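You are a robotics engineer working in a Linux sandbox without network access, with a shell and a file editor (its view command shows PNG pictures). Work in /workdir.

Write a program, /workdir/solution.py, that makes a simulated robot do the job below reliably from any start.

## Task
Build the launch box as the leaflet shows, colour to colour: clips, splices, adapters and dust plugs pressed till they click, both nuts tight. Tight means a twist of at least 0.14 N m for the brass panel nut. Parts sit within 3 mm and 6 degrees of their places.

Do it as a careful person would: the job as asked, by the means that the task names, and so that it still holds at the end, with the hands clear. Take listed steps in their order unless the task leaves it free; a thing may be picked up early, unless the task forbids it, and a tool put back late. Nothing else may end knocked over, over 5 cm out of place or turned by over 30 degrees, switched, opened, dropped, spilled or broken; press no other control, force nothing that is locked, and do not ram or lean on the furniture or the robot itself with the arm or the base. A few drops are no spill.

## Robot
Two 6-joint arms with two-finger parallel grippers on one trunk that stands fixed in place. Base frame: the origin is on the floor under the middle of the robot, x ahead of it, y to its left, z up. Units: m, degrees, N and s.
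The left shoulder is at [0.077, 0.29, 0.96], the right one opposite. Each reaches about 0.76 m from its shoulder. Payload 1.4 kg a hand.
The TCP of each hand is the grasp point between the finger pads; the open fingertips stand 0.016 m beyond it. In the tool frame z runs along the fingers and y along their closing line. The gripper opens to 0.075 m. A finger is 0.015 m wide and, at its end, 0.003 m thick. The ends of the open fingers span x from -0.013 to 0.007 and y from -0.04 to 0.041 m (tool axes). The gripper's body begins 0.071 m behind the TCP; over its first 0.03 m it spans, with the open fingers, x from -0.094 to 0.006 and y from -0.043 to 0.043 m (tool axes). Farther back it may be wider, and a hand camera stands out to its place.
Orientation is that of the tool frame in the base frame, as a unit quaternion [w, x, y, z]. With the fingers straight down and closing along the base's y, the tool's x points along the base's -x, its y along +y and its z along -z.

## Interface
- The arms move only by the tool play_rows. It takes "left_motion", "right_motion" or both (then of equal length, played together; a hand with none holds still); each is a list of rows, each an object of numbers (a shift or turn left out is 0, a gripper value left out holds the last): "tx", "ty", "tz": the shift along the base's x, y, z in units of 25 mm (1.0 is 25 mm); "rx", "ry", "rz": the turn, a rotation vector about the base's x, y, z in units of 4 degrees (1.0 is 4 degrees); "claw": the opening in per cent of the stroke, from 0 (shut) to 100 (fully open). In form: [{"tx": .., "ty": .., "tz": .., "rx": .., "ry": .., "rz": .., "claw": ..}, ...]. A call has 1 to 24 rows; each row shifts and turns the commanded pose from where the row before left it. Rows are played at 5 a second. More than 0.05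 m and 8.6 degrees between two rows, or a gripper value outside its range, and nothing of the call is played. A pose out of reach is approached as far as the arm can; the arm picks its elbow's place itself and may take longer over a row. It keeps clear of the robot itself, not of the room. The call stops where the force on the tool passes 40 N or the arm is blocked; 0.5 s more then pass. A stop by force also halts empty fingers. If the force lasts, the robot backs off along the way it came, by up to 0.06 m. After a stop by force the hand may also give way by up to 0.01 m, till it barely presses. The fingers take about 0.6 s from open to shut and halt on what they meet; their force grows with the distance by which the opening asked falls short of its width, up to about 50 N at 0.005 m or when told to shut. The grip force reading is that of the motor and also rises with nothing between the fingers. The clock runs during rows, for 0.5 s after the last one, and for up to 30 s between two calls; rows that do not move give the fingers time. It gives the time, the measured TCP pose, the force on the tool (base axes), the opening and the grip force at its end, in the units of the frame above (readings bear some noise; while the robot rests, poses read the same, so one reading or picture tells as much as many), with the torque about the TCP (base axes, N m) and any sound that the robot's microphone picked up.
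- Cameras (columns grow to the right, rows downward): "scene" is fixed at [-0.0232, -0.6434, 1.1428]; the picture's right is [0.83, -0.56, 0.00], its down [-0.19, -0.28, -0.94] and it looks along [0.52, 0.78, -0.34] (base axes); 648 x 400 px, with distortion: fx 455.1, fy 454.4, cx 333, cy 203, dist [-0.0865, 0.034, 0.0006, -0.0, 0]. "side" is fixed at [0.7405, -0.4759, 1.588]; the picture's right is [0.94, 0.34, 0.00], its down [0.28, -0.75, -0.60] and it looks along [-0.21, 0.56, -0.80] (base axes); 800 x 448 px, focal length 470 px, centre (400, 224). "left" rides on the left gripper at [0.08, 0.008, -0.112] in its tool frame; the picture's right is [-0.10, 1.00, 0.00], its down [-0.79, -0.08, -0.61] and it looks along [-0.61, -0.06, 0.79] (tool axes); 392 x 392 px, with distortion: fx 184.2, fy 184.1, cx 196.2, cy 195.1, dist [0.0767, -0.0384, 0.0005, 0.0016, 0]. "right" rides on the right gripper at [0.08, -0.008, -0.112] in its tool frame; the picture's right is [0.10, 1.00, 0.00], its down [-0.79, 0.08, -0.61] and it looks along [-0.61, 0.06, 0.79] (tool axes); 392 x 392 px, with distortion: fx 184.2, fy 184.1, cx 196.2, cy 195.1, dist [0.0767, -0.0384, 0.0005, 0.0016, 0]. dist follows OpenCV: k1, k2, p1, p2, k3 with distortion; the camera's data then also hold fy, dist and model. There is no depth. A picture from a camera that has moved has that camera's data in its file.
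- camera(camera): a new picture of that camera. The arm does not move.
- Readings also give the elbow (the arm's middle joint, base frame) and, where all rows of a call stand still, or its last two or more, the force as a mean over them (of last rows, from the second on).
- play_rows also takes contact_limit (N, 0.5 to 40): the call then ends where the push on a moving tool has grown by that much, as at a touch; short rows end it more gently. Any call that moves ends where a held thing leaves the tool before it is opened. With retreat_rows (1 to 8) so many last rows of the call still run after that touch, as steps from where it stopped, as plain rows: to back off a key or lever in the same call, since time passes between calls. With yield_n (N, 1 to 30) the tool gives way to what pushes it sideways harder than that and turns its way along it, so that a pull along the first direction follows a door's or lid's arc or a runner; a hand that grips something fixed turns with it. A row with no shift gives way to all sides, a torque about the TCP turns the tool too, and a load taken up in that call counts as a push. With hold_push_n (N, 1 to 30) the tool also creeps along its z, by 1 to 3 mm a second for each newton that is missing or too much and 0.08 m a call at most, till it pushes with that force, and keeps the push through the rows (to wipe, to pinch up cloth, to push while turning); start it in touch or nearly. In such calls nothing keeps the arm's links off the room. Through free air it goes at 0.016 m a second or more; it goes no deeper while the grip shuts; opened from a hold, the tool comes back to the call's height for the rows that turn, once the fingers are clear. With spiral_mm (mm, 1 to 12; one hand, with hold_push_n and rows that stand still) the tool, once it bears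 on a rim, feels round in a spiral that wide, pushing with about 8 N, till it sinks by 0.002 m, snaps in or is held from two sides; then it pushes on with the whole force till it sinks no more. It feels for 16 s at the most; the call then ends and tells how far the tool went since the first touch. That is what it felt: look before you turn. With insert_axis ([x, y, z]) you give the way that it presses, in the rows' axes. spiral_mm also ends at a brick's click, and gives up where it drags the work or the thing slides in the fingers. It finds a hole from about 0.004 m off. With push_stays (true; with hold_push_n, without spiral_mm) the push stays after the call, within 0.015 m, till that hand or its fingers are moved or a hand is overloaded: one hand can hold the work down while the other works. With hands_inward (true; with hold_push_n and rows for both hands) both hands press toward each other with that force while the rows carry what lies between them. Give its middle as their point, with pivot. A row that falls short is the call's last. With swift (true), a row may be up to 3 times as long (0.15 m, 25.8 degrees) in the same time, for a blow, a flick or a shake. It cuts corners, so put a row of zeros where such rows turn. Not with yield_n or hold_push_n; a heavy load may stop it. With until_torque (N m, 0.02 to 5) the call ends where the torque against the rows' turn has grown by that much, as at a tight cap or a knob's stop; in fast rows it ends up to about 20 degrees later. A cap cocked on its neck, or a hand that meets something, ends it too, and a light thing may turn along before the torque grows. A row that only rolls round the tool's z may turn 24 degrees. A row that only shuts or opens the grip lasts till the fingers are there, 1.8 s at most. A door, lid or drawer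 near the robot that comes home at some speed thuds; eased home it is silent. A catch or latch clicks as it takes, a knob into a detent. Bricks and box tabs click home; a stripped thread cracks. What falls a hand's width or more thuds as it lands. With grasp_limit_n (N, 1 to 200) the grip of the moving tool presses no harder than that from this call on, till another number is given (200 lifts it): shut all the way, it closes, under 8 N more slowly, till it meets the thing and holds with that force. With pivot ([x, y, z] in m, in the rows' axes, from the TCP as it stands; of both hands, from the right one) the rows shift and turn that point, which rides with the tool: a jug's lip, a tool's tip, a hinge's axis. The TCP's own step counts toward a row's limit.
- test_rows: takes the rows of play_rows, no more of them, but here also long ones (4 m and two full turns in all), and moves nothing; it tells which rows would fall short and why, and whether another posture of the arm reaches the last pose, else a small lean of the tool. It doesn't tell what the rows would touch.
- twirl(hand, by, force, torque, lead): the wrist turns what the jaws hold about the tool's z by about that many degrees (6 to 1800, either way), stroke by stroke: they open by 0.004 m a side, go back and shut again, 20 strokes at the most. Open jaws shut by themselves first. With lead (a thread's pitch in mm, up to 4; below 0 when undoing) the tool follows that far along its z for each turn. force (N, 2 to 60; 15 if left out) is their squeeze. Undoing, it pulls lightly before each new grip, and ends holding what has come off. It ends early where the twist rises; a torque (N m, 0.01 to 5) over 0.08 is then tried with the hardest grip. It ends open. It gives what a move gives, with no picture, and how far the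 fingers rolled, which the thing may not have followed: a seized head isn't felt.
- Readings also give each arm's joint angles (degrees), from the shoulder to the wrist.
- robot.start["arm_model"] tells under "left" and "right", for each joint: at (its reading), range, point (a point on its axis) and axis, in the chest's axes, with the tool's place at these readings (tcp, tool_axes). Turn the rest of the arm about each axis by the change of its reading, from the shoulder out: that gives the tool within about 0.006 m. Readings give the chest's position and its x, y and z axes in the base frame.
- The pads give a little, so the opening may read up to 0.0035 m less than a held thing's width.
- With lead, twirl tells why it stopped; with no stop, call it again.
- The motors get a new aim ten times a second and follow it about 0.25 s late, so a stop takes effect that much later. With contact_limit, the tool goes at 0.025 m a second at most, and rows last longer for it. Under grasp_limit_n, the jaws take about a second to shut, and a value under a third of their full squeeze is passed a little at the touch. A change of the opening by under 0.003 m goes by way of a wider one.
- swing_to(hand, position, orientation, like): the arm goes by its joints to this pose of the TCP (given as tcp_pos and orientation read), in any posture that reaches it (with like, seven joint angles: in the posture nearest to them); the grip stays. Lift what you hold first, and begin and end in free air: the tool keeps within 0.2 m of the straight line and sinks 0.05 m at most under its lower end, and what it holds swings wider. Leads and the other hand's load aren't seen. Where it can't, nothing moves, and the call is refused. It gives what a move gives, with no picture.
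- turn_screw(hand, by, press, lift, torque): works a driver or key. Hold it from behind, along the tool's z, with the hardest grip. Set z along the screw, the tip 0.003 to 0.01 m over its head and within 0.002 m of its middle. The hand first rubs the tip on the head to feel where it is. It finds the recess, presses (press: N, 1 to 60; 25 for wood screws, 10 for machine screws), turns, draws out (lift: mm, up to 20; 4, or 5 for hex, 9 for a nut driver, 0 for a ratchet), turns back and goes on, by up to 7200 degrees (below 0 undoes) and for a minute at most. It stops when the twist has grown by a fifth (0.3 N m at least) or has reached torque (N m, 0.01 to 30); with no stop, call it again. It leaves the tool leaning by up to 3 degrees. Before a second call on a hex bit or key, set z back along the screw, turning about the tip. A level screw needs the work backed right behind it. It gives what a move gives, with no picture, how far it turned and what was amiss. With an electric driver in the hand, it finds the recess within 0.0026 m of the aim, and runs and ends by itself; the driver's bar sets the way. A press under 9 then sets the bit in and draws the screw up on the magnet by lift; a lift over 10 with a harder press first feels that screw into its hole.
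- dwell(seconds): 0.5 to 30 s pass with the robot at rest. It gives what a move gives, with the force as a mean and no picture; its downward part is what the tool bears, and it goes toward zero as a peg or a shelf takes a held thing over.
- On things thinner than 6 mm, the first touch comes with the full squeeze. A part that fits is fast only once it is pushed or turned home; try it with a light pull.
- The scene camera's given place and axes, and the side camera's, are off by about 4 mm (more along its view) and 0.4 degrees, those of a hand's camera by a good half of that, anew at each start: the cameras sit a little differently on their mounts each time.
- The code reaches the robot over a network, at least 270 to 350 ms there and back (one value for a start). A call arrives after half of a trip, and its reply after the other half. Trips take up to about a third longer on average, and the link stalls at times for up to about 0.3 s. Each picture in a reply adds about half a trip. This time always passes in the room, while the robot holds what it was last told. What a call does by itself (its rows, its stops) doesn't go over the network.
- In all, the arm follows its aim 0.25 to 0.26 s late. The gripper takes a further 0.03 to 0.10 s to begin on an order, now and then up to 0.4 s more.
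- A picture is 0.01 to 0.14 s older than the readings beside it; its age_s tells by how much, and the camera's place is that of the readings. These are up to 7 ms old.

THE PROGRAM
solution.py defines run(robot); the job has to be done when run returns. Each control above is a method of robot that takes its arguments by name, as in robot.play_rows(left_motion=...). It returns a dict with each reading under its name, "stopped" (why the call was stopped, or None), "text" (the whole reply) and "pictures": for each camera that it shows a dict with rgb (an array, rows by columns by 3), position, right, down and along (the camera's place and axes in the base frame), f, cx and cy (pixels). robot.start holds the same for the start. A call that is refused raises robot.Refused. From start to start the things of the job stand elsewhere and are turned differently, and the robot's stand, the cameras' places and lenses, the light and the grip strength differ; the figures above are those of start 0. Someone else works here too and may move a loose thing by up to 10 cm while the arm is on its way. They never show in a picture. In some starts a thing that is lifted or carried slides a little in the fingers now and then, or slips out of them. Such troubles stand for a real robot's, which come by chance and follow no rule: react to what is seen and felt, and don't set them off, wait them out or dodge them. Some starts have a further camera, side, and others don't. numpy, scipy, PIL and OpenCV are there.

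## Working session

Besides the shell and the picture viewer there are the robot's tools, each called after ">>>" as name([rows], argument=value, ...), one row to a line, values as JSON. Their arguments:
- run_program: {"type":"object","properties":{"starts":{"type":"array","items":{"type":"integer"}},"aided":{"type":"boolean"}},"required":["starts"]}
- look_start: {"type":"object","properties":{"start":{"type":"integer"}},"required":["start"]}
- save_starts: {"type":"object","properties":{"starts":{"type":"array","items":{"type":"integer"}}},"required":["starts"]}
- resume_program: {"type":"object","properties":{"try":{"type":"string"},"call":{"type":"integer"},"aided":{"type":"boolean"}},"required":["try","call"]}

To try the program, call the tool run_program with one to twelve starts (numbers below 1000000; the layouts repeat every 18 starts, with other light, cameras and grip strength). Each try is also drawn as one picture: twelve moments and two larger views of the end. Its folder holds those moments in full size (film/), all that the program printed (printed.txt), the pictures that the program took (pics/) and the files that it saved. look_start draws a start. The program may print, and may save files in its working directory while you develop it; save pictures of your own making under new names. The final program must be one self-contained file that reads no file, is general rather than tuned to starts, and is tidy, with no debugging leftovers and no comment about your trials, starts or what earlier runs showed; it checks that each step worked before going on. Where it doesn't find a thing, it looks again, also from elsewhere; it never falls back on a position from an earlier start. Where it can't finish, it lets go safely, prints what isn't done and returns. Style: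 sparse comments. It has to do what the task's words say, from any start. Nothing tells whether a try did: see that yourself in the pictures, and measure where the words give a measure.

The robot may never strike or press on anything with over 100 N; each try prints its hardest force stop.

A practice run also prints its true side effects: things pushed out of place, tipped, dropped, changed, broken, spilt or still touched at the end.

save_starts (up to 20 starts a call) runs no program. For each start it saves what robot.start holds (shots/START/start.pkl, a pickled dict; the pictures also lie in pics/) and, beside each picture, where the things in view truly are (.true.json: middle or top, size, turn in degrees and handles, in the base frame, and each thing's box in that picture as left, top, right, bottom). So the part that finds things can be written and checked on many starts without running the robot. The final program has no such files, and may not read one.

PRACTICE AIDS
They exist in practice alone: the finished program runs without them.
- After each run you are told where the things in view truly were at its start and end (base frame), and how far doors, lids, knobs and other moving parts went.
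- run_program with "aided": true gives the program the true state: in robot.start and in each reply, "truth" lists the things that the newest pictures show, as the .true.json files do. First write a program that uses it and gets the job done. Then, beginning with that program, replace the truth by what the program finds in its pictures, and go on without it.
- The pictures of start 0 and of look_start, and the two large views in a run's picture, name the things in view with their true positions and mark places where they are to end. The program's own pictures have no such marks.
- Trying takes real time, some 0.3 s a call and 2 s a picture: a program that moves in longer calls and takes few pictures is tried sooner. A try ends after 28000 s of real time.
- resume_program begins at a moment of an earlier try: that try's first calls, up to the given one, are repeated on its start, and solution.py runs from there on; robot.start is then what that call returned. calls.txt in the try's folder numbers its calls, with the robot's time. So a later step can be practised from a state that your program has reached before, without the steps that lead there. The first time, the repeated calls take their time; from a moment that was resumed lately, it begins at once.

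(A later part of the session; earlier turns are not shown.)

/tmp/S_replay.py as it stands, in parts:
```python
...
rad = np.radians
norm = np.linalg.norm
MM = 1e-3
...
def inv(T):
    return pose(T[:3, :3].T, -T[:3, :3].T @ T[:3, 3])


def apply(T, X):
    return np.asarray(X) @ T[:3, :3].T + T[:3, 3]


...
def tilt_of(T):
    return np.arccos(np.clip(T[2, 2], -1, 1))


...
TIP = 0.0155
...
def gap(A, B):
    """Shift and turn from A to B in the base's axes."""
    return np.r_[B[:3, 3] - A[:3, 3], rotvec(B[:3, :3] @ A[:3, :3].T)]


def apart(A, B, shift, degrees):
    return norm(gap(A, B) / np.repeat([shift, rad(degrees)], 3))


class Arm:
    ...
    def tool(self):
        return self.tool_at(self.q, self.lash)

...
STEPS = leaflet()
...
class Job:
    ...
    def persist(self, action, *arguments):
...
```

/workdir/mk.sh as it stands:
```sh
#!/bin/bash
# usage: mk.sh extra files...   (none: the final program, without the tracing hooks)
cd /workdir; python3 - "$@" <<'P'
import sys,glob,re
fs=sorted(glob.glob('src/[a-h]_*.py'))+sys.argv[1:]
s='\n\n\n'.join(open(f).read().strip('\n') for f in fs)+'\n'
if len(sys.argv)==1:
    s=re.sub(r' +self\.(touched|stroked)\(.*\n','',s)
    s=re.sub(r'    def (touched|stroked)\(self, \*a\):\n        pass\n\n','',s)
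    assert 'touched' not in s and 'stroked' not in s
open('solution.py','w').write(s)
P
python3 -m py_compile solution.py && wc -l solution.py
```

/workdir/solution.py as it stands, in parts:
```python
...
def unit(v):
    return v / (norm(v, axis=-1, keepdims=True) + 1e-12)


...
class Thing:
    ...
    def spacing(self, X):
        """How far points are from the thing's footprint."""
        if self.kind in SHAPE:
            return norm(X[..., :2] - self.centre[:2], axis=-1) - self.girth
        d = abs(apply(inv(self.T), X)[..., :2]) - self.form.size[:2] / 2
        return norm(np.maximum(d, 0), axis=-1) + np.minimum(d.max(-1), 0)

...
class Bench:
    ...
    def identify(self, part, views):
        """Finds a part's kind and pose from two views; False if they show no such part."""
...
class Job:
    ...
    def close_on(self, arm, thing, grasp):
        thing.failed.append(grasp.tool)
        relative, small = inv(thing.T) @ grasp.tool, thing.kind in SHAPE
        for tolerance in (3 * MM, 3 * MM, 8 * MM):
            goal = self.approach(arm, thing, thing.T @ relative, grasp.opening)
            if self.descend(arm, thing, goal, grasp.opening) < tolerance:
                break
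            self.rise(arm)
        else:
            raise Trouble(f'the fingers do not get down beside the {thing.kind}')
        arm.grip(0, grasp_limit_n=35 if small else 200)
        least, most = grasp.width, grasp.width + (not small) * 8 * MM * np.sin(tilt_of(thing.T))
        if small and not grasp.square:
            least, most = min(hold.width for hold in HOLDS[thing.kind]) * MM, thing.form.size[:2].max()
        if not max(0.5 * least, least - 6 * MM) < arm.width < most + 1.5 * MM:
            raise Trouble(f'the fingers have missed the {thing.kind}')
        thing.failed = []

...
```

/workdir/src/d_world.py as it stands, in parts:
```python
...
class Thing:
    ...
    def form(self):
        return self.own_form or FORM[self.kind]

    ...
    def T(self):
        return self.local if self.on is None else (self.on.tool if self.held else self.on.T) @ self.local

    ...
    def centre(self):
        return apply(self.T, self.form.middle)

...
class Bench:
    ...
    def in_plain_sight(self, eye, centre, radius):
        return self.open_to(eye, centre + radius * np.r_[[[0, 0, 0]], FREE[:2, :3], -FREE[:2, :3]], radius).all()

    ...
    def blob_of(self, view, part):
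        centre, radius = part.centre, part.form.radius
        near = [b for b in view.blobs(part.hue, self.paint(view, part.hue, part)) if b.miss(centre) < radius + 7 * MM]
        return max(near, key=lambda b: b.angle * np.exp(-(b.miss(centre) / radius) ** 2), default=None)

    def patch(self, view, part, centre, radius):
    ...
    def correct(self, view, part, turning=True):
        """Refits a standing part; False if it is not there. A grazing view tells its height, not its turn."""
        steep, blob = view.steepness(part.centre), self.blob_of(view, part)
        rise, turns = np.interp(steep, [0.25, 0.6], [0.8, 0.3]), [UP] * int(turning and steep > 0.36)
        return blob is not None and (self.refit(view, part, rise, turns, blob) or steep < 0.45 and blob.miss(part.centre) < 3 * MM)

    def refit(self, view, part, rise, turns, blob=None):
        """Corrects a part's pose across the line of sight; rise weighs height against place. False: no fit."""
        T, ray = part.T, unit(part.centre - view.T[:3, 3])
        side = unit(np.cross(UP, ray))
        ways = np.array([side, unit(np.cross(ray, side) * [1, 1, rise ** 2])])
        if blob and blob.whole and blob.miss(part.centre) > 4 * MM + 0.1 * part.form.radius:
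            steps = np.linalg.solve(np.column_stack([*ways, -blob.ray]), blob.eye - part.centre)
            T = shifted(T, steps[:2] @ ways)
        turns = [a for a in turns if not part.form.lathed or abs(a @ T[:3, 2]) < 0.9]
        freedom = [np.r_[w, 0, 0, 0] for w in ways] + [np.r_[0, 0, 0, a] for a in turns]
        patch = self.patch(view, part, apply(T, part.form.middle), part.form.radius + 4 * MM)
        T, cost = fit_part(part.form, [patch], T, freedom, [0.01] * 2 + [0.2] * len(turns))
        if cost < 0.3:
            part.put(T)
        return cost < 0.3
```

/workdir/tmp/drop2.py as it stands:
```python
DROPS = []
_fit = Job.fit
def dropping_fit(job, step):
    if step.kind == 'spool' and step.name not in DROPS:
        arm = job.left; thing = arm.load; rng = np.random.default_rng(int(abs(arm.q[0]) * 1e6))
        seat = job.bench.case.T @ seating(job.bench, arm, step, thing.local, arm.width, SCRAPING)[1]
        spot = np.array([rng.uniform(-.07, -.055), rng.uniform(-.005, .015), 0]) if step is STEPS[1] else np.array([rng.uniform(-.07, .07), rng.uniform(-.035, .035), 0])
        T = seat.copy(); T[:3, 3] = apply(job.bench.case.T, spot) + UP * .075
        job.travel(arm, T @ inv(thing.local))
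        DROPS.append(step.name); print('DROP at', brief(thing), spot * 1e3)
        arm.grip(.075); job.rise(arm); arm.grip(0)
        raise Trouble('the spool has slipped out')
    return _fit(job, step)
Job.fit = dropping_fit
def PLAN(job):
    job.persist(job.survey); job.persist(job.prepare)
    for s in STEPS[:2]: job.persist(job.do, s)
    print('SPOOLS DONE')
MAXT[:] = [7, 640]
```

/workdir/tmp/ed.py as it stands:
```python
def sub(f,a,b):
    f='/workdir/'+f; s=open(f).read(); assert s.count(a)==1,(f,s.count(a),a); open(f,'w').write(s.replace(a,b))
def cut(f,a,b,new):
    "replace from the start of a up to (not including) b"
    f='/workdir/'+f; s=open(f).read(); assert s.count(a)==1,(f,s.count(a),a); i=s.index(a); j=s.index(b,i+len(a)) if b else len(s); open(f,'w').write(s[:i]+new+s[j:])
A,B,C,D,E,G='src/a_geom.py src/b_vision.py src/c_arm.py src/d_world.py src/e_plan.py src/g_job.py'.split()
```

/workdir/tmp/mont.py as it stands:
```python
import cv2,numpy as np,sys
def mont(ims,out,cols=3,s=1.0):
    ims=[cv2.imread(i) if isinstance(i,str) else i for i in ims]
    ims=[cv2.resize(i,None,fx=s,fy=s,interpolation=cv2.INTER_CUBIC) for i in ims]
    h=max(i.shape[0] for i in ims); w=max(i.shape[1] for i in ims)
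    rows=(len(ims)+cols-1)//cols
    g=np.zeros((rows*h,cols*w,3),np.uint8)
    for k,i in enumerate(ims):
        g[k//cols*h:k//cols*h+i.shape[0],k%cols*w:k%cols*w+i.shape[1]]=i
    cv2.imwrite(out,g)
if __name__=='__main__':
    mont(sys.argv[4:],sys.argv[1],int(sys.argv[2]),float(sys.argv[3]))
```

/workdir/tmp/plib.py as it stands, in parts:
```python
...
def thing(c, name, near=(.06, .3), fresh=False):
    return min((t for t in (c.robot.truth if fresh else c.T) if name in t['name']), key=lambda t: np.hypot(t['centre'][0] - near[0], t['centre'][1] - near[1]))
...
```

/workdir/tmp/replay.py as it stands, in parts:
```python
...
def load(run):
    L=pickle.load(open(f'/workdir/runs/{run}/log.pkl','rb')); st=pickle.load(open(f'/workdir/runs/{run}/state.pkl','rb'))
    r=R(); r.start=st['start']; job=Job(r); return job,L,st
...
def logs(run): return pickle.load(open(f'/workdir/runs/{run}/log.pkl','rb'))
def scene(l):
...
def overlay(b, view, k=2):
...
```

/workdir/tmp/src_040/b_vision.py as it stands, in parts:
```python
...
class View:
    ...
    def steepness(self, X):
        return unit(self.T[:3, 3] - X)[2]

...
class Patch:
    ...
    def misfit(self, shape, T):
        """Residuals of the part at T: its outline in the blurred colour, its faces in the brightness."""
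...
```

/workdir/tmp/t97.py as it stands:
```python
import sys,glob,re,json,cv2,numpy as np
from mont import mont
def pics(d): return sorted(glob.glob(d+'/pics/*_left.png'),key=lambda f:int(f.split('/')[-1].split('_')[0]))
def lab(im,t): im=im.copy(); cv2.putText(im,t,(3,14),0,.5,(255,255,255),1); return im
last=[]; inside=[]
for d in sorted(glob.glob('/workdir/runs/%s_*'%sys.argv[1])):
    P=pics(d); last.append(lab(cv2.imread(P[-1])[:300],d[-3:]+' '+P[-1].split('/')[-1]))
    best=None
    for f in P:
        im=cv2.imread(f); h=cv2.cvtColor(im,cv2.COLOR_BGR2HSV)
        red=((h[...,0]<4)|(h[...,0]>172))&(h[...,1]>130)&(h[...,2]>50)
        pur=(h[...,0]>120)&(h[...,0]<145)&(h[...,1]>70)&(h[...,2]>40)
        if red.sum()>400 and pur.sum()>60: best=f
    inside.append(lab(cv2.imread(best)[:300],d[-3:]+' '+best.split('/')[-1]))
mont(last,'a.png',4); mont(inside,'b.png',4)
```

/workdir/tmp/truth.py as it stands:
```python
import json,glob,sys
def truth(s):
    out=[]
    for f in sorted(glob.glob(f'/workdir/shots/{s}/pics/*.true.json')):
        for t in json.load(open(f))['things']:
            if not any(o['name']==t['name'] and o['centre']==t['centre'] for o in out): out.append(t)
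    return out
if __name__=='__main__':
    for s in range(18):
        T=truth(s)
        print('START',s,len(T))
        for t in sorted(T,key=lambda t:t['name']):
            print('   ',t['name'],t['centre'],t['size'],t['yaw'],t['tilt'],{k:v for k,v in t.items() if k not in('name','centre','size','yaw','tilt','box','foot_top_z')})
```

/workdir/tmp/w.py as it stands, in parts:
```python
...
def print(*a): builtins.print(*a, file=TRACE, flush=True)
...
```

```bash
cd /workdir/tmp; cat > t102.py <<'E'
from replay import *
from mont import mont
import glob
deg=np.degrees; ims=[]
for s in (213,310):
    L=logs('041_start%d'%s)
    for k,l in enumerate(L):
        if 'things' not in l: continue
        b,v,arm=scene(l)
        ps=[p for p in b.loose if p.kind=='spool' and tilt_of(p.T)>rad(15) and norm((p.centre-apply(v.tool,[0,0,TIP]))[:2])<.03]
        if not ps or v.width<.06 or v.tool[2,3]-ps[0].centre[2]>.09: continue
        p=ps[0]; T=p.T; blob=b.blob_of(v,p)
        tr=[t for t in l['truth'] if 'spool' in t['name'] and norm(np.array(t['centre'])-p.centre)<.02]
        hid=not b.in_plain_sight(v.T[:3,3],p.centre,4*MM)
        miss=blob and blob.miss(p.centre)*1e3
        c0=np.sum(b.patch(v,p,p.centre,p.form.radius+4*MM).misfit(p.form,T)**2)
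        ok=b.correct(v,p); d=gap(T,p.T)
        print(s,k,'hid',hid,'steep %.2f'%v.steepness(p.centre),'miss',miss and round(miss,1),blob and blob.whole,'c0 %.2f'%c0,ok,d[:3]*1e3,deg(d[3:]),'apart %.1f'%apart(T,p.T,.012,15))
        p.local=T; ims.append(overlay(b,v,1)[:280])
mont(ims[:15],'a.png',5,0.9)
L=logs('041_start316'); ims=[]
for k,l in enumerate(L):
    if 'things' in l and k>52 and l['h']=='left' and norm(l['tool'][:2,3]-[.5,.29])<.15 and len(ims)<10: ims.append(np.uint8(l['pic']['rgb'])[:280,:,::-1].copy()); cv2.putText(ims[-1],str(k),(3,16),0,.6,(0,255,255),2)
mont(ims,'b.png',5,0.9)
E
python3 t102.py; grep -n "^class Patch" -A62 ../src/b_vision.py
```

```text
213 67 hid False steep 0.92 miss 6.6 True c0 69.27 True [-0.79 -0.36 -0.04] [-0.   -0.   -1.63] apart 0.1
213 68 hid False steep 0.84 miss 7.6 True c0 90.20 True [5.28 6.83 0.32] [ -0.     0.   -31.41] apart 2.2
213 71 hid False steep 0.91 miss 4.9 True c0 626.88 True [-3.93 -0.3  -0.01] [-0.    0.    7.78] apart 0.6
213 72 hid False steep 0.92 miss 2.1 True c0 48.86 True [-0.02  0.11 -0.  ] [-0.    0.   -2.33] apart 0.2
213 73 hid False steep 0.84 miss 8.4 True c0 69.23 True [6.6  8.16 0.4 ] [  0.     0.   -35.44] apart 2.5
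213 102 hid False steep 0.72 miss 8.7 True c0 442.12 False [0. 0. 0.] [0. 0. 0.] apart 0.0
213 106 hid False steep 0.72 miss 10.8 True c0 71.32 False [0. 0. 0.] [0. 0. 0.] apart 0.0
213 109 hid False steep 0.90 miss 1.5 True c0 70.95 True [-0.2   0.42  0.  ] [-0.    0.   -1.02] apart 0.1
213 110 hid False steep 0.99 miss 1.2 False c0 75.43 True [-0.16 -0.97 -0.01] [-0.  -0.   1.3] apart 0.1
213 111 hid False steep 0.98 miss 2.6 False c0 128.60 True [ 0.62 -0.74  0.01] [-0.  0.  2.] apart 0.2
213 133 hid False steep 0.90 miss 8.3 True c0 74.63 False [0. 0. 0.] [0. 0. 0.] apart 0.0
310 105 hid False steep 0.89 miss 10.8 True c0 118.22 True [2.15 3.26 0.17] [-0.    0.   -1.52] apart 0.3
310 106 hid False steep 0.84 miss 8.7 True c0 266.98 False [0. 0. 0.] [0. 0. 0.] apart 0.0
310 110 hid False steep 0.50 miss 10.3 True c0 396.05 False [0. 0. 0.] [0. 0. 0.] apart 0.0
310 139 hid False steep 0.50 miss 11.1 True c0 159.77 False [0. 0. 0.] [0. 0. 0.] apart 0.0
310 143 hid False steep 0.76 miss 10.2 True c0 92.42 False [0. 0. 0.] [0. 0. 0.] apart 0.0
387:class Patch:
388-    """The pixels round a part, reduced to how much of the part's colour each one holds."""
389-
390-    def __init__(self, view, hue, centre, radius, screened, alike):
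391-        """The part may be covered where screened, and other things of its colour may show where alike."""
392-        self.view, self.camera = view, inv(view.T)
393-        X = apply(self.camera, centre)
394-        uv = view.project(X)
395-        reach = np.ptp(view.project(X + radius * np.r_[np.eye(3), -np.eye(3)]), axis=0) / 2 + 4
396-        self.corner = np.int32(np.clip(uv - reach, 0, view.size - 8))
397-        self.size = np.int32(np.clip(uv + reach + 1, self.corner + 8, view.size)) - self.corner
398-        window = np.s_[self.corner[1]:self.corner[1] + self.size[1], self.corner[0]:self.corner[0] + self.size[0]]
399-        rgb, classes = view.balanced[window], view.colours[window]
400-        own = classes == hue
401-        self.use = ~grown(cv2.erode(np.uint8((classes > 0) & ~own), np.ones((3, 3))), 3)
402-        screened, alike = screened[window], alike[window]
403-        own &= self.use & ~alike
404-        self.floor, self.ceiling = np.where(alike, 0, -9)[self.use], np.where(screened, 0, 9)[self.use]
405-        self.clear = ~(screened | alike)[self.use]
406-        self.count = int(own.sum())
407-        mean = rgb[own].mean(0) if self.count else np.array(RGB[next(k for k in CLASS if CLASS[k] == hue)], float)
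408-        around = np.r_[rgb[self.use & ~grown(classes == hue, 3)], np.full((20, 3), 60.0)]
409-        tint = rgb @ np.linalg.solve(around.T @ around / len(around) + 30 * np.eye(3), mean)
410-        light = rgb @ [0.299, 0.587, 0.114]
411-        self.inner = ~(grown(~own, 1) | screened)
412-        self.tint = tint[self.use] / (np.percentile(tint[own], 80) if self.count else np.inf)
413-        self.light = np.float32(light / (np.percentile(light[own], 65) if self.count else 100))
414-
415-    def misfit(self, shape, T):
416-        """Residuals of the part at T: its outline in the blurred colour, its faces in the brightness."""
417-        faces = cv2.GaussianBlur(shape.draw(self.view, self.camera @ T, T[2, :3], self.corner, self.size), (3, 3), 0.45)
418-        cover = faces.sum(2)
419-        solid = cover ** 6 * self.use + 1e-6
420-        around = cv2.GaussianBlur(solid * self.light, (5, 5), 0.8) / cv2.GaussianBlur(solid, (5, 5), 0.8)
421-        lit = cover * (solid * self.light + (1 - solid) * around)
422-        B = cv2.GaussianBlur(np.dstack([cover, faces[..., 3], lit]), (7, 7), 1.15)[self.use]
423-        expect = np.array([0.9, 0, 0] if shape.light else [0.2, 0, 0.75])
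424-        a = np.linalg.solve(B.T * self.clear @ B + 3 * np.eye(3), B.T * self.clear @ self.tint + 3 * expect)
425-        a *= max(1.0, 0.7 / max(a[0] + a[2], 0.1))
426-        C, light = faces[self.inner], self.light[self.inner]
427-        expect = np.r_[0.6 + 0.45 * T[2, :3] ** 2, 1.3 if shape.light else 0.4]
428-        b = np.linalg.solve(C.T @ C + np.eye(4), C.T @ light + expect)
429-        b[3] = max(b[3], 1.5 * b[:3].mean()) if shape.light else min(b[3], 0.8 * b[:3].mean())
430-        return np.r_[np.clip(B @ a - self.tint, self.floor, self.ceiling), shape.matt * (C @ b - cover[self.inner] * light)]
431-
432-
433-def refine(residual, x, step, rounds=6):
434-    """Gauss-Newton with central differences; returns the parameters and the sum of squares."""
435-    r = residual(x)
436-    for _ in range(rounds):
437-        J = np.column_stack([(residual(x + e) - residual(x - e)) / 2 for e in np.diag(step)])
438-        d = -np.linalg.solve(J.T @ J + 1e-3 * np.eye(len(x)), J.T @ r)
439-        d /= max(1.0, abs(d).max() / 8)
440-        for gain in (1.0, 0.4):
441-            trial = residual(x + gain * d * step)
442-            if trial @ trial < r @ r:
443-                x, r = x + gain * d * step, trial
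444-                break
445-        else:
446-            break
447-        if abs(d).max() < 0.15:
448-            break
449-    return x, float(r @ r)
```

View /workdir/tmp/a.png

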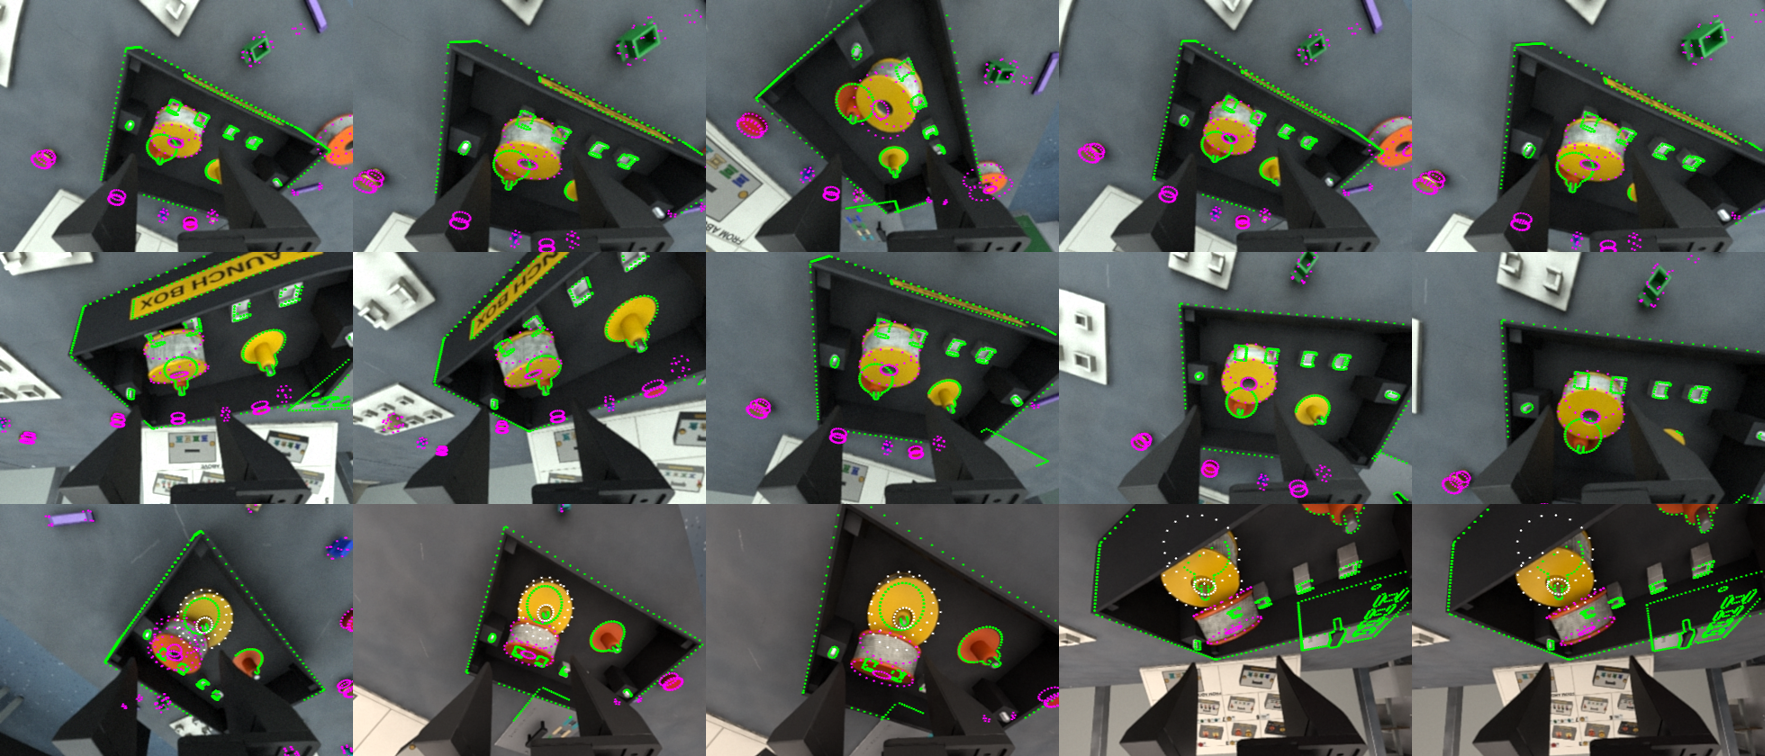

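View /workdir/tmp/b.png

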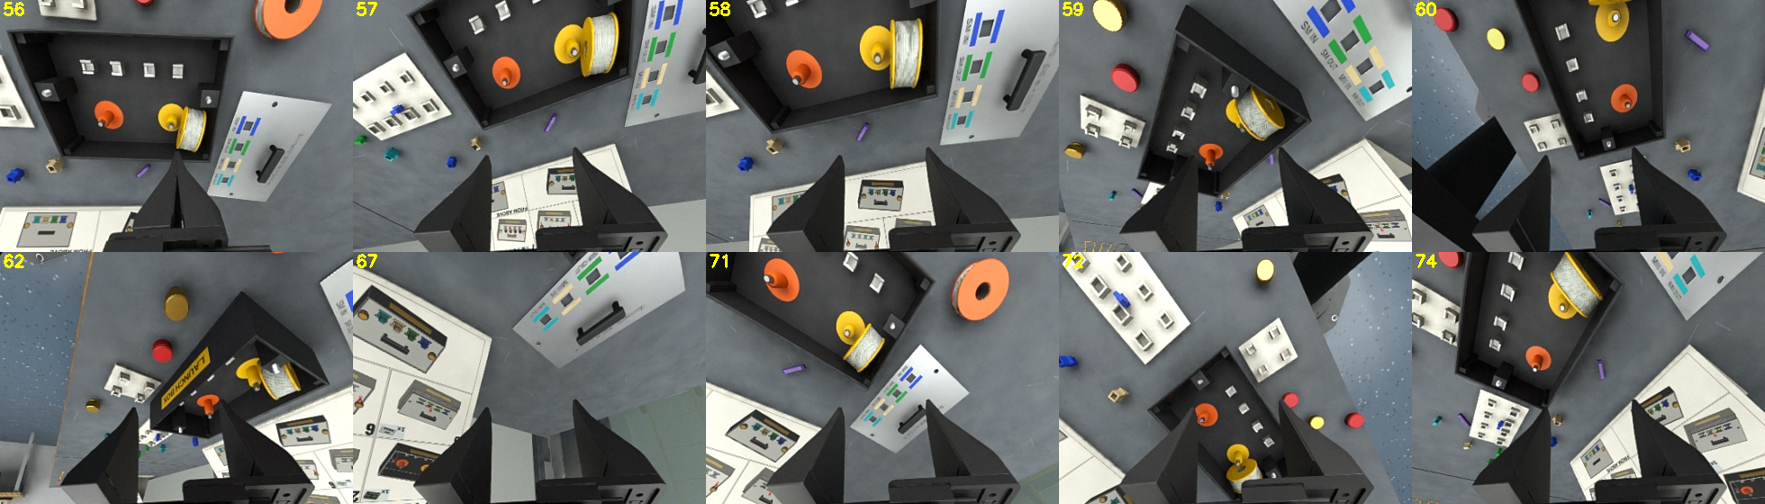

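```bash
cd /workdir/tmp; python3 - <<'E'
from ed import *
sub(D,'''        if blob and blob.whole and blob.miss(part.centre) > 4 * MM + 0.1 * part.form.radius:
''','''        # The blob of a tilted spool is one of its flanges, which lies off its middle.
        flange = part.form.middle[2] * (part.kind == 'spool' and tilt_of(T) > rad(12))
        if blob and blob.whole and blob.miss(part.centre) > 4 * MM + 0.1 * part.form.radius + flange:
''')
E
python3 t102.py; ls ../runs/041_start213/st_* ../runs/041_start310/st_*; cd ..; cat > tmp/res.py <<'E'
RESUME = ('041_start213', 'st_%d' % min(n for n in [int(f[3:-4]) for f in os.listdir('/workdir/runs/041_start213') if f.startswith('st_')] if n > 178))
DROPS.append('yellow spool')
def PLAN(job):
    job.persist(job.do, STEPS[0]); job.persist(job.do, STEPS[1]); print('SPOOLS DONE')
MAXT[:] = [5, 270]
E
```

```text
213 67 hid False steep 0.92 miss 6.6 True c0 69.27 True [-0.79 -0.36 -0.04] [-0.   -0.   -1.63] apart 0.1
213 68 hid False steep 0.86 miss 7.6 True c0 90.20 True [-0.36 -1.15 -0.05] [-0.  -0.   1.4] apart 0.1
213 71 hid False steep 0.91 miss 4.9 True c0 626.88 True [-3.93 -0.3  -0.01] [-0.    0.    7.78] apart 0.6
213 72 hid False steep 0.92 miss 2.1 True c0 48.86 True [-0.02  0.11 -0.  ] [-0.    0.   -2.33] apart 0.2
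213 73 hid False steep 0.86 miss 8.4 True c0 69.23 True [-0.01 -0.34 -0.01] [-0.    0.    1.16] apart 0.1
213 102 hid False steep 0.73 miss 8.7 True c0 442.12 True [-2.76 -0.97 -0.23] [ 0.    0.   -2.42] apart 0.3
213 106 hid False steep 0.72 miss 10.8 True c0 71.32 True [ 0.38 -0.85  0.05] [-0.    0.    1.46] apart 0.1
213 109 hid False steep 0.90 miss 1.5 True c0 70.95 True [-0.2   0.42  0.  ] [-0.    0.   -1.02] apart 0.1
213 110 hid False steep 0.99 miss 1.2 False c0 75.43 True [-0.16 -0.97 -0.01] [-0.  -0.   1.3] apart 0.1
213 111 hid False steep 0.98 miss 2.6 False c0 128.60 True [ 0.62 -0.74  0.01] [-0.  0.  2.] apart 0.2
213 133 hid False steep 0.89 miss 8.3 True c0 74.63 True [ 1.5  -5.03  0.09] [ -0.     0.   -19.06] apart 1.3
310 105 hid False steep 0.90 miss 10.8 True c0 118.22 True [-0.43  0.93  0.02] [-0.   -0.    0.84] apart 0.1
310 106 hid False steep 0.85 miss 8.7 True c0 266.98 True [-0.17 -1.63 -0.07] [ 0.   -0.    2.86] apart 0.2
310 110 hid False steep 0.49 miss 10.3 True c0 396.05 True [ 2.55 -0.26  0.95] [ 0.    0.   -4.08] apart 0.4
310 139 hid False steep 0.50 miss 11.1 True c0 159.77 True [0.38 0.84 0.23] [ 0.   -0.   -4.46] apart 0.3
310 143 hid False steep 0.76 miss 10.2 True c0 92.42 True [-1.87  0.86 -0.13] [ 0.   -0.   -2.56] apart 0.2
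../runs/041_start213/st_162.pkl
../runs/041_start213/st_188.pkl
../runs/041_start213/st_202.pkl
../runs/041_start213/st_216.pkl
../runs/041_start213/st_286.pkl
../runs/041_start213/st_297.pkl
../runs/041_start213/st_365.pkl
../runs/041_start213/st_387.pkl
../runs/041_start310/st_171.pkl
../runs/041_start310/st_190.pkl
../runs/041_start310/st_286.pkl
../runs/041_start310/st_309.pkl
../runs/041_start310/st_329.pkl
../runs/041_start310/st_342.pkl
../runs/041_start310/st_405.pkl
```

```bash
cd /workdir; cat > tmp/res.py <<'E'
RESUME = ('041_start310', 'st_309')
DROPS.extend(['yellow spool', 'orange spool'])
def PLAN(job):
    job.persist(job.do, STEPS[1]); print('SPOOLS DONE')
MAXT[:] = [3, 170]
E
./mk.sh tmp/dev.py tmp/w.py tmp/drop2.py tmp/res.py
```

```text
2806 solution.py
```

>>> resume_program(try="041_start310", call=309, aided=true)

```text
start 310: the program ran to its end; ended at 551 s after 64 calls; force stops 0; side effects: none; picture: runs/042_start310/film.png
truly, at the start (base frame, m): launch case middle [0.533, 0.164, 0.769], turned 64.0 degrees; yellow launch spool middle [0.41, 0.503, 0.753], turned -47.0 degrees; orange launch spool middle [0.388, 0.345, 0.753], turned -89.0 degrees; port panel middle [0.582, 0.413, 0.754], turned -159.0 degrees; hub clip middle [0.35, 0.426, 0.746], turned 37.0 degrees; hub clip middle [0.37, -0.058, 0.746], turned 74.0 degrees; mechanical splice middle [0.363, 0.256, 0.743], turned 145.0 degrees; mechanical splice middle [0.436, -0.042, 0.743], turned -73.0 degrees; brass panel nut middle [0.394, -0.005, 0.749], turned -80.0 degrees; brass panel nut middle [0.651, -0.174, 0.749], turned -45.0 degrees; blue panel adapter middle [0.431, -0.207, 0.753], turned -176.0 degrees; blue dust plug middle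 [0.345, 0.002, 0.75], turned 23.0 degrees; green panel adapter middle [0.439, -0.164, 0.753], turned -172.0 degrees; green dust plug middle [0.689, -0.179, 0.75], turned -97.0 degrees; beige panel adapter middle [0.503, -0.209, 0.753], turned 62.0 degrees; beige dust plug middle [0.55, -0.063, 0.757], turned 100.0 degrees
truly, at the end (base frame, m): launch case middle [0.436, 0.269, 0.769], turned 116.0 degrees; yellow launch spool middle [0.434, 0.217, 0.757], turned -72.0 degrees; orange launch spool middle [0.464, 0.233, 0.78], turned -57.0 degrees; port panel middle [0.582, 0.413, 0.754], turned -159.0 degrees; hub clip middle [0.35, 0.426, 0.746], turned 37.0 degrees; hub clip middle [0.37, -0.058, 0.746], turned 74.0 degrees; mechanical splice middle [0.411, 0.43, 0.744], turned 153.0 degrees; mechanical splice middle [0.436, -0.042, 0.743], turned -73.0 degrees; brass panel nut middle [0.394, -0.005, 0.749], turned -80.0 degrees; brass panel nut middle [0.651, -0.174, 0.749], turned -45.0 degrees; blue panel adapter middle [0.431, -0.207, 0.753], turned -176.0 degrees; blue dust plug middle [0.345, 0.002, 0.75], turned 23.0 degrees; green panel adapter middle [0.439, -0.164, 0.753], turned -172.0 degrees; green dust plug middle [0.689, -0.179, 0.75], turned -97.0 degrees; beige panel adapter middle [0.503, -0.209, 0.753], turned 62.0 degrees; beige dust plug middle [0.55, -0.063, 0.757], turned 100.0 degrees
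troubles 3 last orange spool
```

```bash
cd /workdir; cp tmp/final_040.py solution.py; cat runs/042_*/trace.txt | grep -E "take |-> |set_down|DROP|  !|Trying|Giving|DONE|ENOUGH|Error|touch" | cut -c1-130
```

```text
            -> False spool/2(455,218,0.0 y-33 t0)
            -> True spool/2(466,233,12.3 y13 t39)
  471 #325   take left spool/2(466,233,12.3 y13 t39) G(c7.5 p0 o72)
Trying again: the fingers have missed the spool.
            -> True spool/2(466,232,9.0 y25 t39)
  505 #348   take left spool/2(466,232,9.0 y25 t39) G(c11.8 p43 o72)
Trying again: the fingers have missed the spool.
            -> True spool/2(465,234,7.2 y3 t35)
  538 #368   take left spool/2(465,234,7.2 y3 t35) G(c16.8 p43 o72)
Trying again: the spool is not where it was.
ENOUGH
```

```bash
cd /workdir/tmp; cat > t99.py <<'E'
from replay import *
import glob
for f in sorted(glob.glob('/workdir/runs/042_start310/tr_*.pkl')+glob.glob('/workdir/runs/041_start319/tr_*.pkl')):
    job=pickle.load(open(f,'rb')); a=job.left
    ps=[p for p in job.bench.loose if p.kind=='spool' and p.failed]
    for p in ps: print(f[-24:],'width %.1f'%(a.width*1e3),'closing',p.T[:3,:3].T@a.tool[:3,1],'tip',apply(inv(p.T)@a.tool,[0,0,TIP])*1e3)
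E
python3 t99.py; ls -d ../runs/03[3-6]_* ../runs/03[89]_* | wc -l; ls ../runs/03[0-6]_*/log.pkl | wc -l
```

```text
/041_start319/tr_170.pkl width 19.6 closing [0.4  0.91 0.05] tip [ 6.47 11.22 23.88]
/042_start310/tr_339.pkl width 60.4 closing [-0.62  0.71 -0.34] tip [ 1.13 -1.16 11.11]
/042_start310/tr_359.pkl width 59.7 closing [0.32 0.89 0.32] tip [ 1.09  0.11 13.92]
/042_start310/tr_370.pkl width 74.5 closing [0.15 0.94 0.29] tip [-19.46  -7.74  53.31]
52
71
```

```bash
cd /workdir/tmp; python3 t97.py 040; cat ../runs/040_start21[2-7]/printed.txt | sort | uniq -c
```

```text
      1 Giving up: the spool is not where it was.
      1 Not done: orange spool, clip on the yellow spool, clip on the orange spool, splice 1, splice 2, panel, nut 1, nut 2, blue adapter, green adapter, beige adapter, teal adapter, blue dust plug, green dust plug, beige dust plug, teal dust plug
      1 Trying again: the clip is not where it was.
      2 Trying again: the fingers have missed the spool.
      1 Trying again: the left arm stopped: stopped in row 20 (left hand): the held thing left the tool; the commanded pose is now the measured one.
      2 Trying again: the left arm stopped: stopped in row 4 (left hand): the held thing left the tool; the commanded pose is now the measured one.
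      1 Trying again: the nut is not where it was.
      6 Trying again: the spool is not where it was.
```

View /workdir/tmp/a.png

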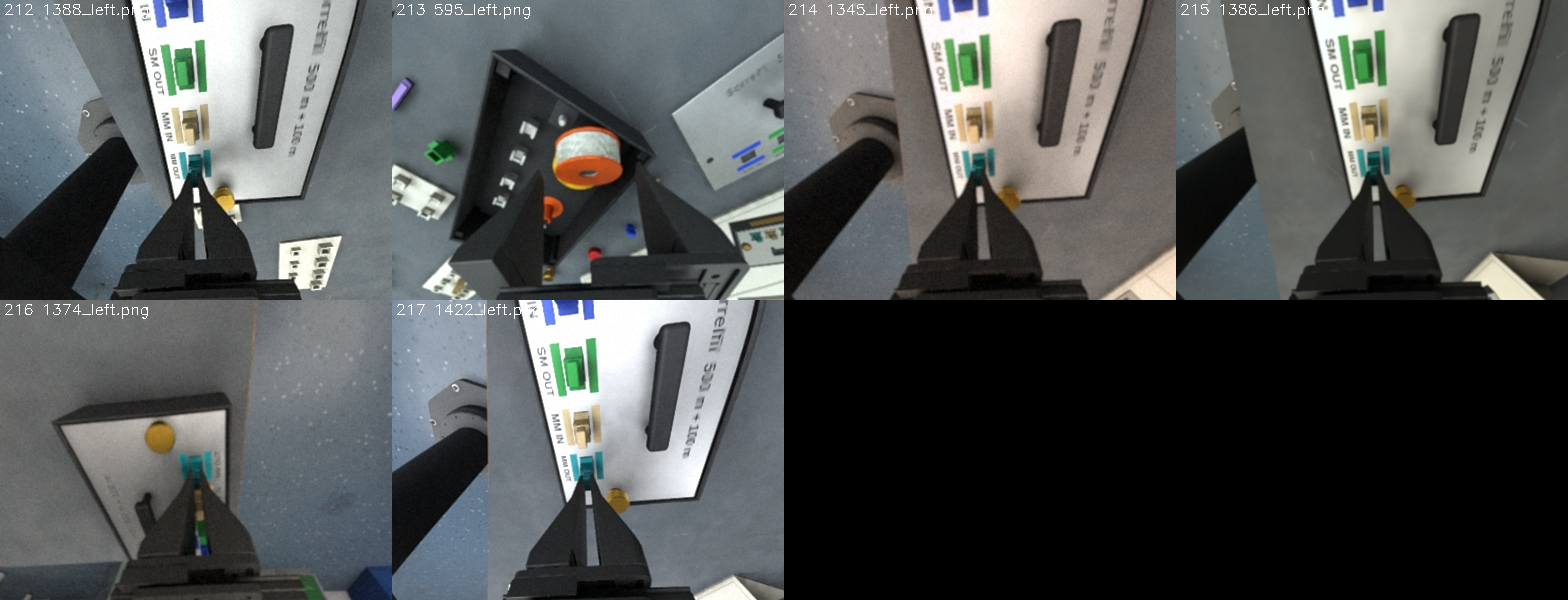

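```bash
cd /workdir/tmp; python3 - <<'E'
from ed import *
sub(G,'''        least, most = grasp.width, grasp.width + (not small) * 8 * MM * np.sin(tilt_of(thing.T))
''','''        least, most = grasp.width, grasp.width
''')
sub(G,'''thing.form.size[:2].max()
        if not max(''','''thing.form.size[:2].max()
        if thing.kind in ('spool', 'panel'):
            most += 8 * MM * np.sin(tilt_of(thing.T))
        if not max(''')
E
export OMP_NUM_THREADS=1 OPENBLAS_NUM_THREADS=1
cd /workdir; ./mk.sh tmp/dev.py tmp/w.py; (cd /tmp/fake6; timeout 280 python3 /workdir/tmp/fake.py 5 > /tmp/f6.txt 2>&1 &) ; sleep 3; cp tmp/final_040.py solution.py
cd tmp; cat > t103.py <<'E'
from replay import *
import glob, time
t0=time.time(); n=props=bad=0
for f in sorted(glob.glob('/workdir/runs/03[0-69]_*/log.pkl'),reverse=True):
    if time.time()-t0>170: break
    L=pickle.load(open(f,'rb'))
    for k in range(30,len(L)-1):
        l,m=L[k],L[k+1]
        if 'things' not in l or 'things' not in m or l['h']!=m['h'] or min(l['width'],m['width'])<.073: continue
        for kind,hue,T,on in m['things']:
            if kind!='spool' or on: continue
            c=T[:3,3]
            def aimed(x):
                d=c-x['T'][:3,3]; a=x['tool'][:3,:3].T@unit(d); return .16<norm(d)<.35 and abs(a[1])<.1 and -.36<a[0]<.06
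            if not(aimed(l) and aimed(m)) or norm(l['T'][:3,3]-m['T'][:3,3])<.03: continue
            b,v2,arm=scene(m); v1=scene(l)[1]
            p=min([p for p in b.loose if p.kind=='spool'],key=lambda p:norm(p.T[:3,3]-c))
            prop=any(t is not p and t.spacing(p.centre)<.02 for t in b.things)
            ok=b.identify(p,[v1,v2]); n+=1; props+=prop
            if not ok or tilt_of(p.T)>1e-6 or p.kind!='spool': bad+=1; print(f[14:-8],k,ok,p.kind,'prop',prop,'tilt %.0f'%np.degrees(tilt_of(p.T)))
print('spool inspections',n,'near something',props,'not level or not found',bad)
E
timeout 240 python3 t103.py; sleep 5; tail -3 /tmp/f6.txt
```

```text
2780 solution.py
036_start88 128 False spool prop True tilt 0
036_start153 56 False spool prop True tilt 0
036_start153 57 False spool prop True tilt 0
036_start153 58 False spool prop True tilt 0
035_start72 40 False spool prop False tilt 0
035_start60 43 False spool prop False tilt 0
032_start2 184 True spool prop True tilt 90
032_start2 184 False spool prop True tilt 0
032_start2 188 False spool prop True tilt 0
031_start7 62 False spool prop True tilt 0
031_start16 60 False spool prop False tilt 0
030_start0 41 False spool prop False tilt 0
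spool inspections 181 near something 15 not level or not found 12
  ! 915 play_rows None ['heard: snap']
 1515 #918 do blue dust plug
 1515 #918  inspect plug/6(443,-196,0.3 y0 t0)
```

View /workdir/tmp/b.png

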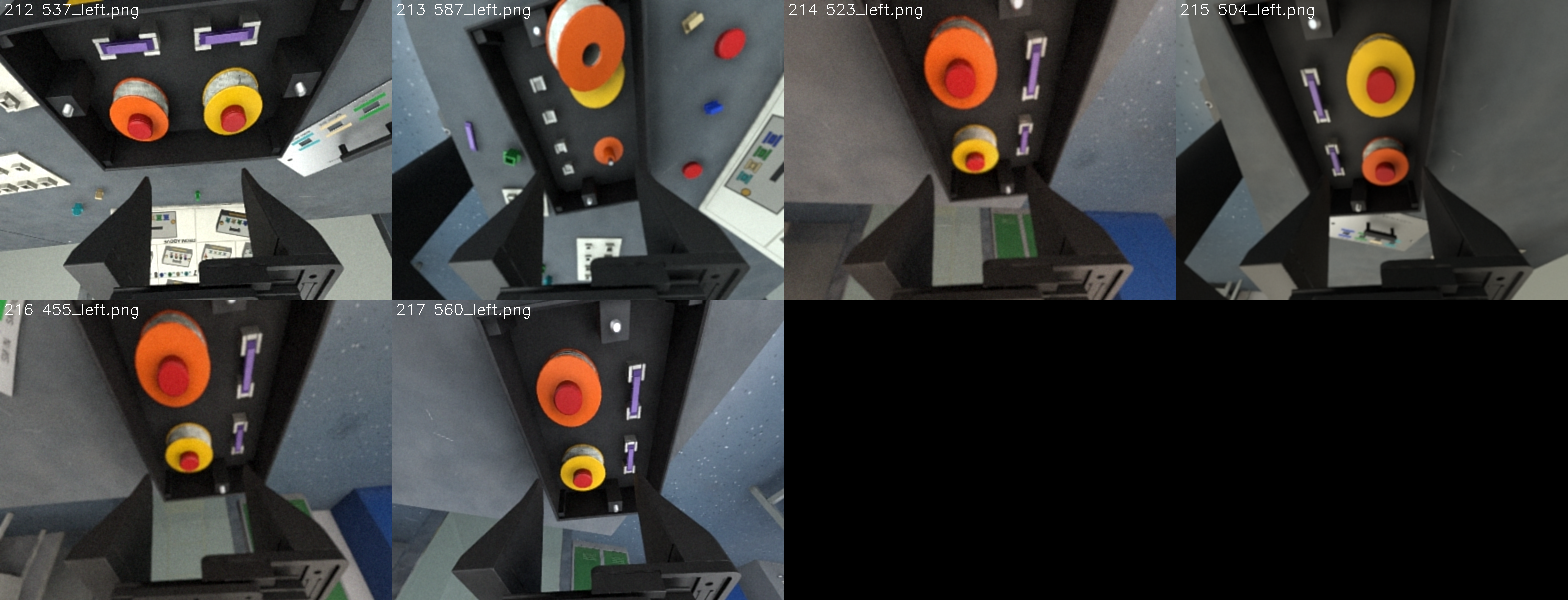

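```bash
export OMP_NUM_THREADS=1 OPENBLAS_NUM_THREADS=1; cd /workdir/tmp; cp ../src/d_world.py /tmp/d_new.py; cp src_040/d_world.py ../src/d_world.py; timeout 240 python3 t103.py; cp /tmp/d_new.py ../src/d_world.py; tail -3 /tmp/f6.txt; cd ..; ./mk.sh; diff tmp/final_040.py solution.py; awk 'length > 135' solution.py | wc -l; grep -cE "DROP|RESUME|Spy|pickle|truth" solution.py; python3 -c "
import importlib.util as u; s=u.spec_from_file_location('s','solution.py'); m=u.module_from_spec(s); s.loader.exec_module(m); print(m.run)"; cp solution.py tmp/final_043.py
```

```text
036_start88 128 False spool prop True tilt 0
036_start153 56 False spool prop True tilt 0
036_start153 57 False spool prop True tilt 0
036_start153 58 False spool prop True tilt 0
035_start72 40 False spool prop False tilt 0
035_start60 43 False spool prop False tilt 0
032_start2 184 True spool prop True tilt 90
032_start2 184 False spool prop True tilt 0
032_start2 188 False spool prop True tilt 0
031_start7 62 False spool prop True tilt 0
031_start16 60 False spool prop False tilt 0
030_start0 41 False spool prop False tilt 0
spool inspections 181 near something 15 not level or not found 12
END t 1867 calls 1142 cpu 101 pics 339
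troubles 0 last teal dust plug
FAKE 5 sim 1867 real 103 pics 339 fitted 17 tight [True, True] hits []
2634 solution.py
1156c1156,1157
<         slants = [rot_y(rad(a)) @ rot_z(rad(b)) for a in (35, 130) for b in ([0] if shape.lathed else [0, 90])]
---
>         angles = (25, 55) if kind == 'spool' else (35, 130)
>         slants = [rot_y(rad(a)) @ rot_z(rad(b)) for a in angles for b in ([0] if shape.lathed else [0, 90])]
1483c1484
<             if leaning and (big or not propped or min(f[0] for f in fits) < 0.05):
---
>             if leaning and (not propped or min(f[0] for f in fits) < 0.05):
1520c1521,1523
<         if blob and blob.whole and blob.miss(part.centre) > 4 * MM + 0.1 * part.form.radius:
---
>         # The blob of a tilted spool is one of its flanges, which lies off its middle.
>         flange = part.form.middle[2] * (part.kind == 'spool' and tilt_of(T) > rad(12))
>         if blob and blob.whole and blob.miss(part.centre) > 4 * MM + 0.1 * part.form.radius + flange:
2182c2185
<         least, most = grasp.width, grasp.width + (not small) * 8 * MM * np.sin(tilt_of(thing.T))
---
>         least, most = grasp.width, grasp.width
2184a2188,2189
>         if thing.kind in ('spool', 'panel'):
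>             most += 8 * MM * np.sin(tilt_of(thing.T))
0
0
<function run at 0x7fbe725fbf60>
```

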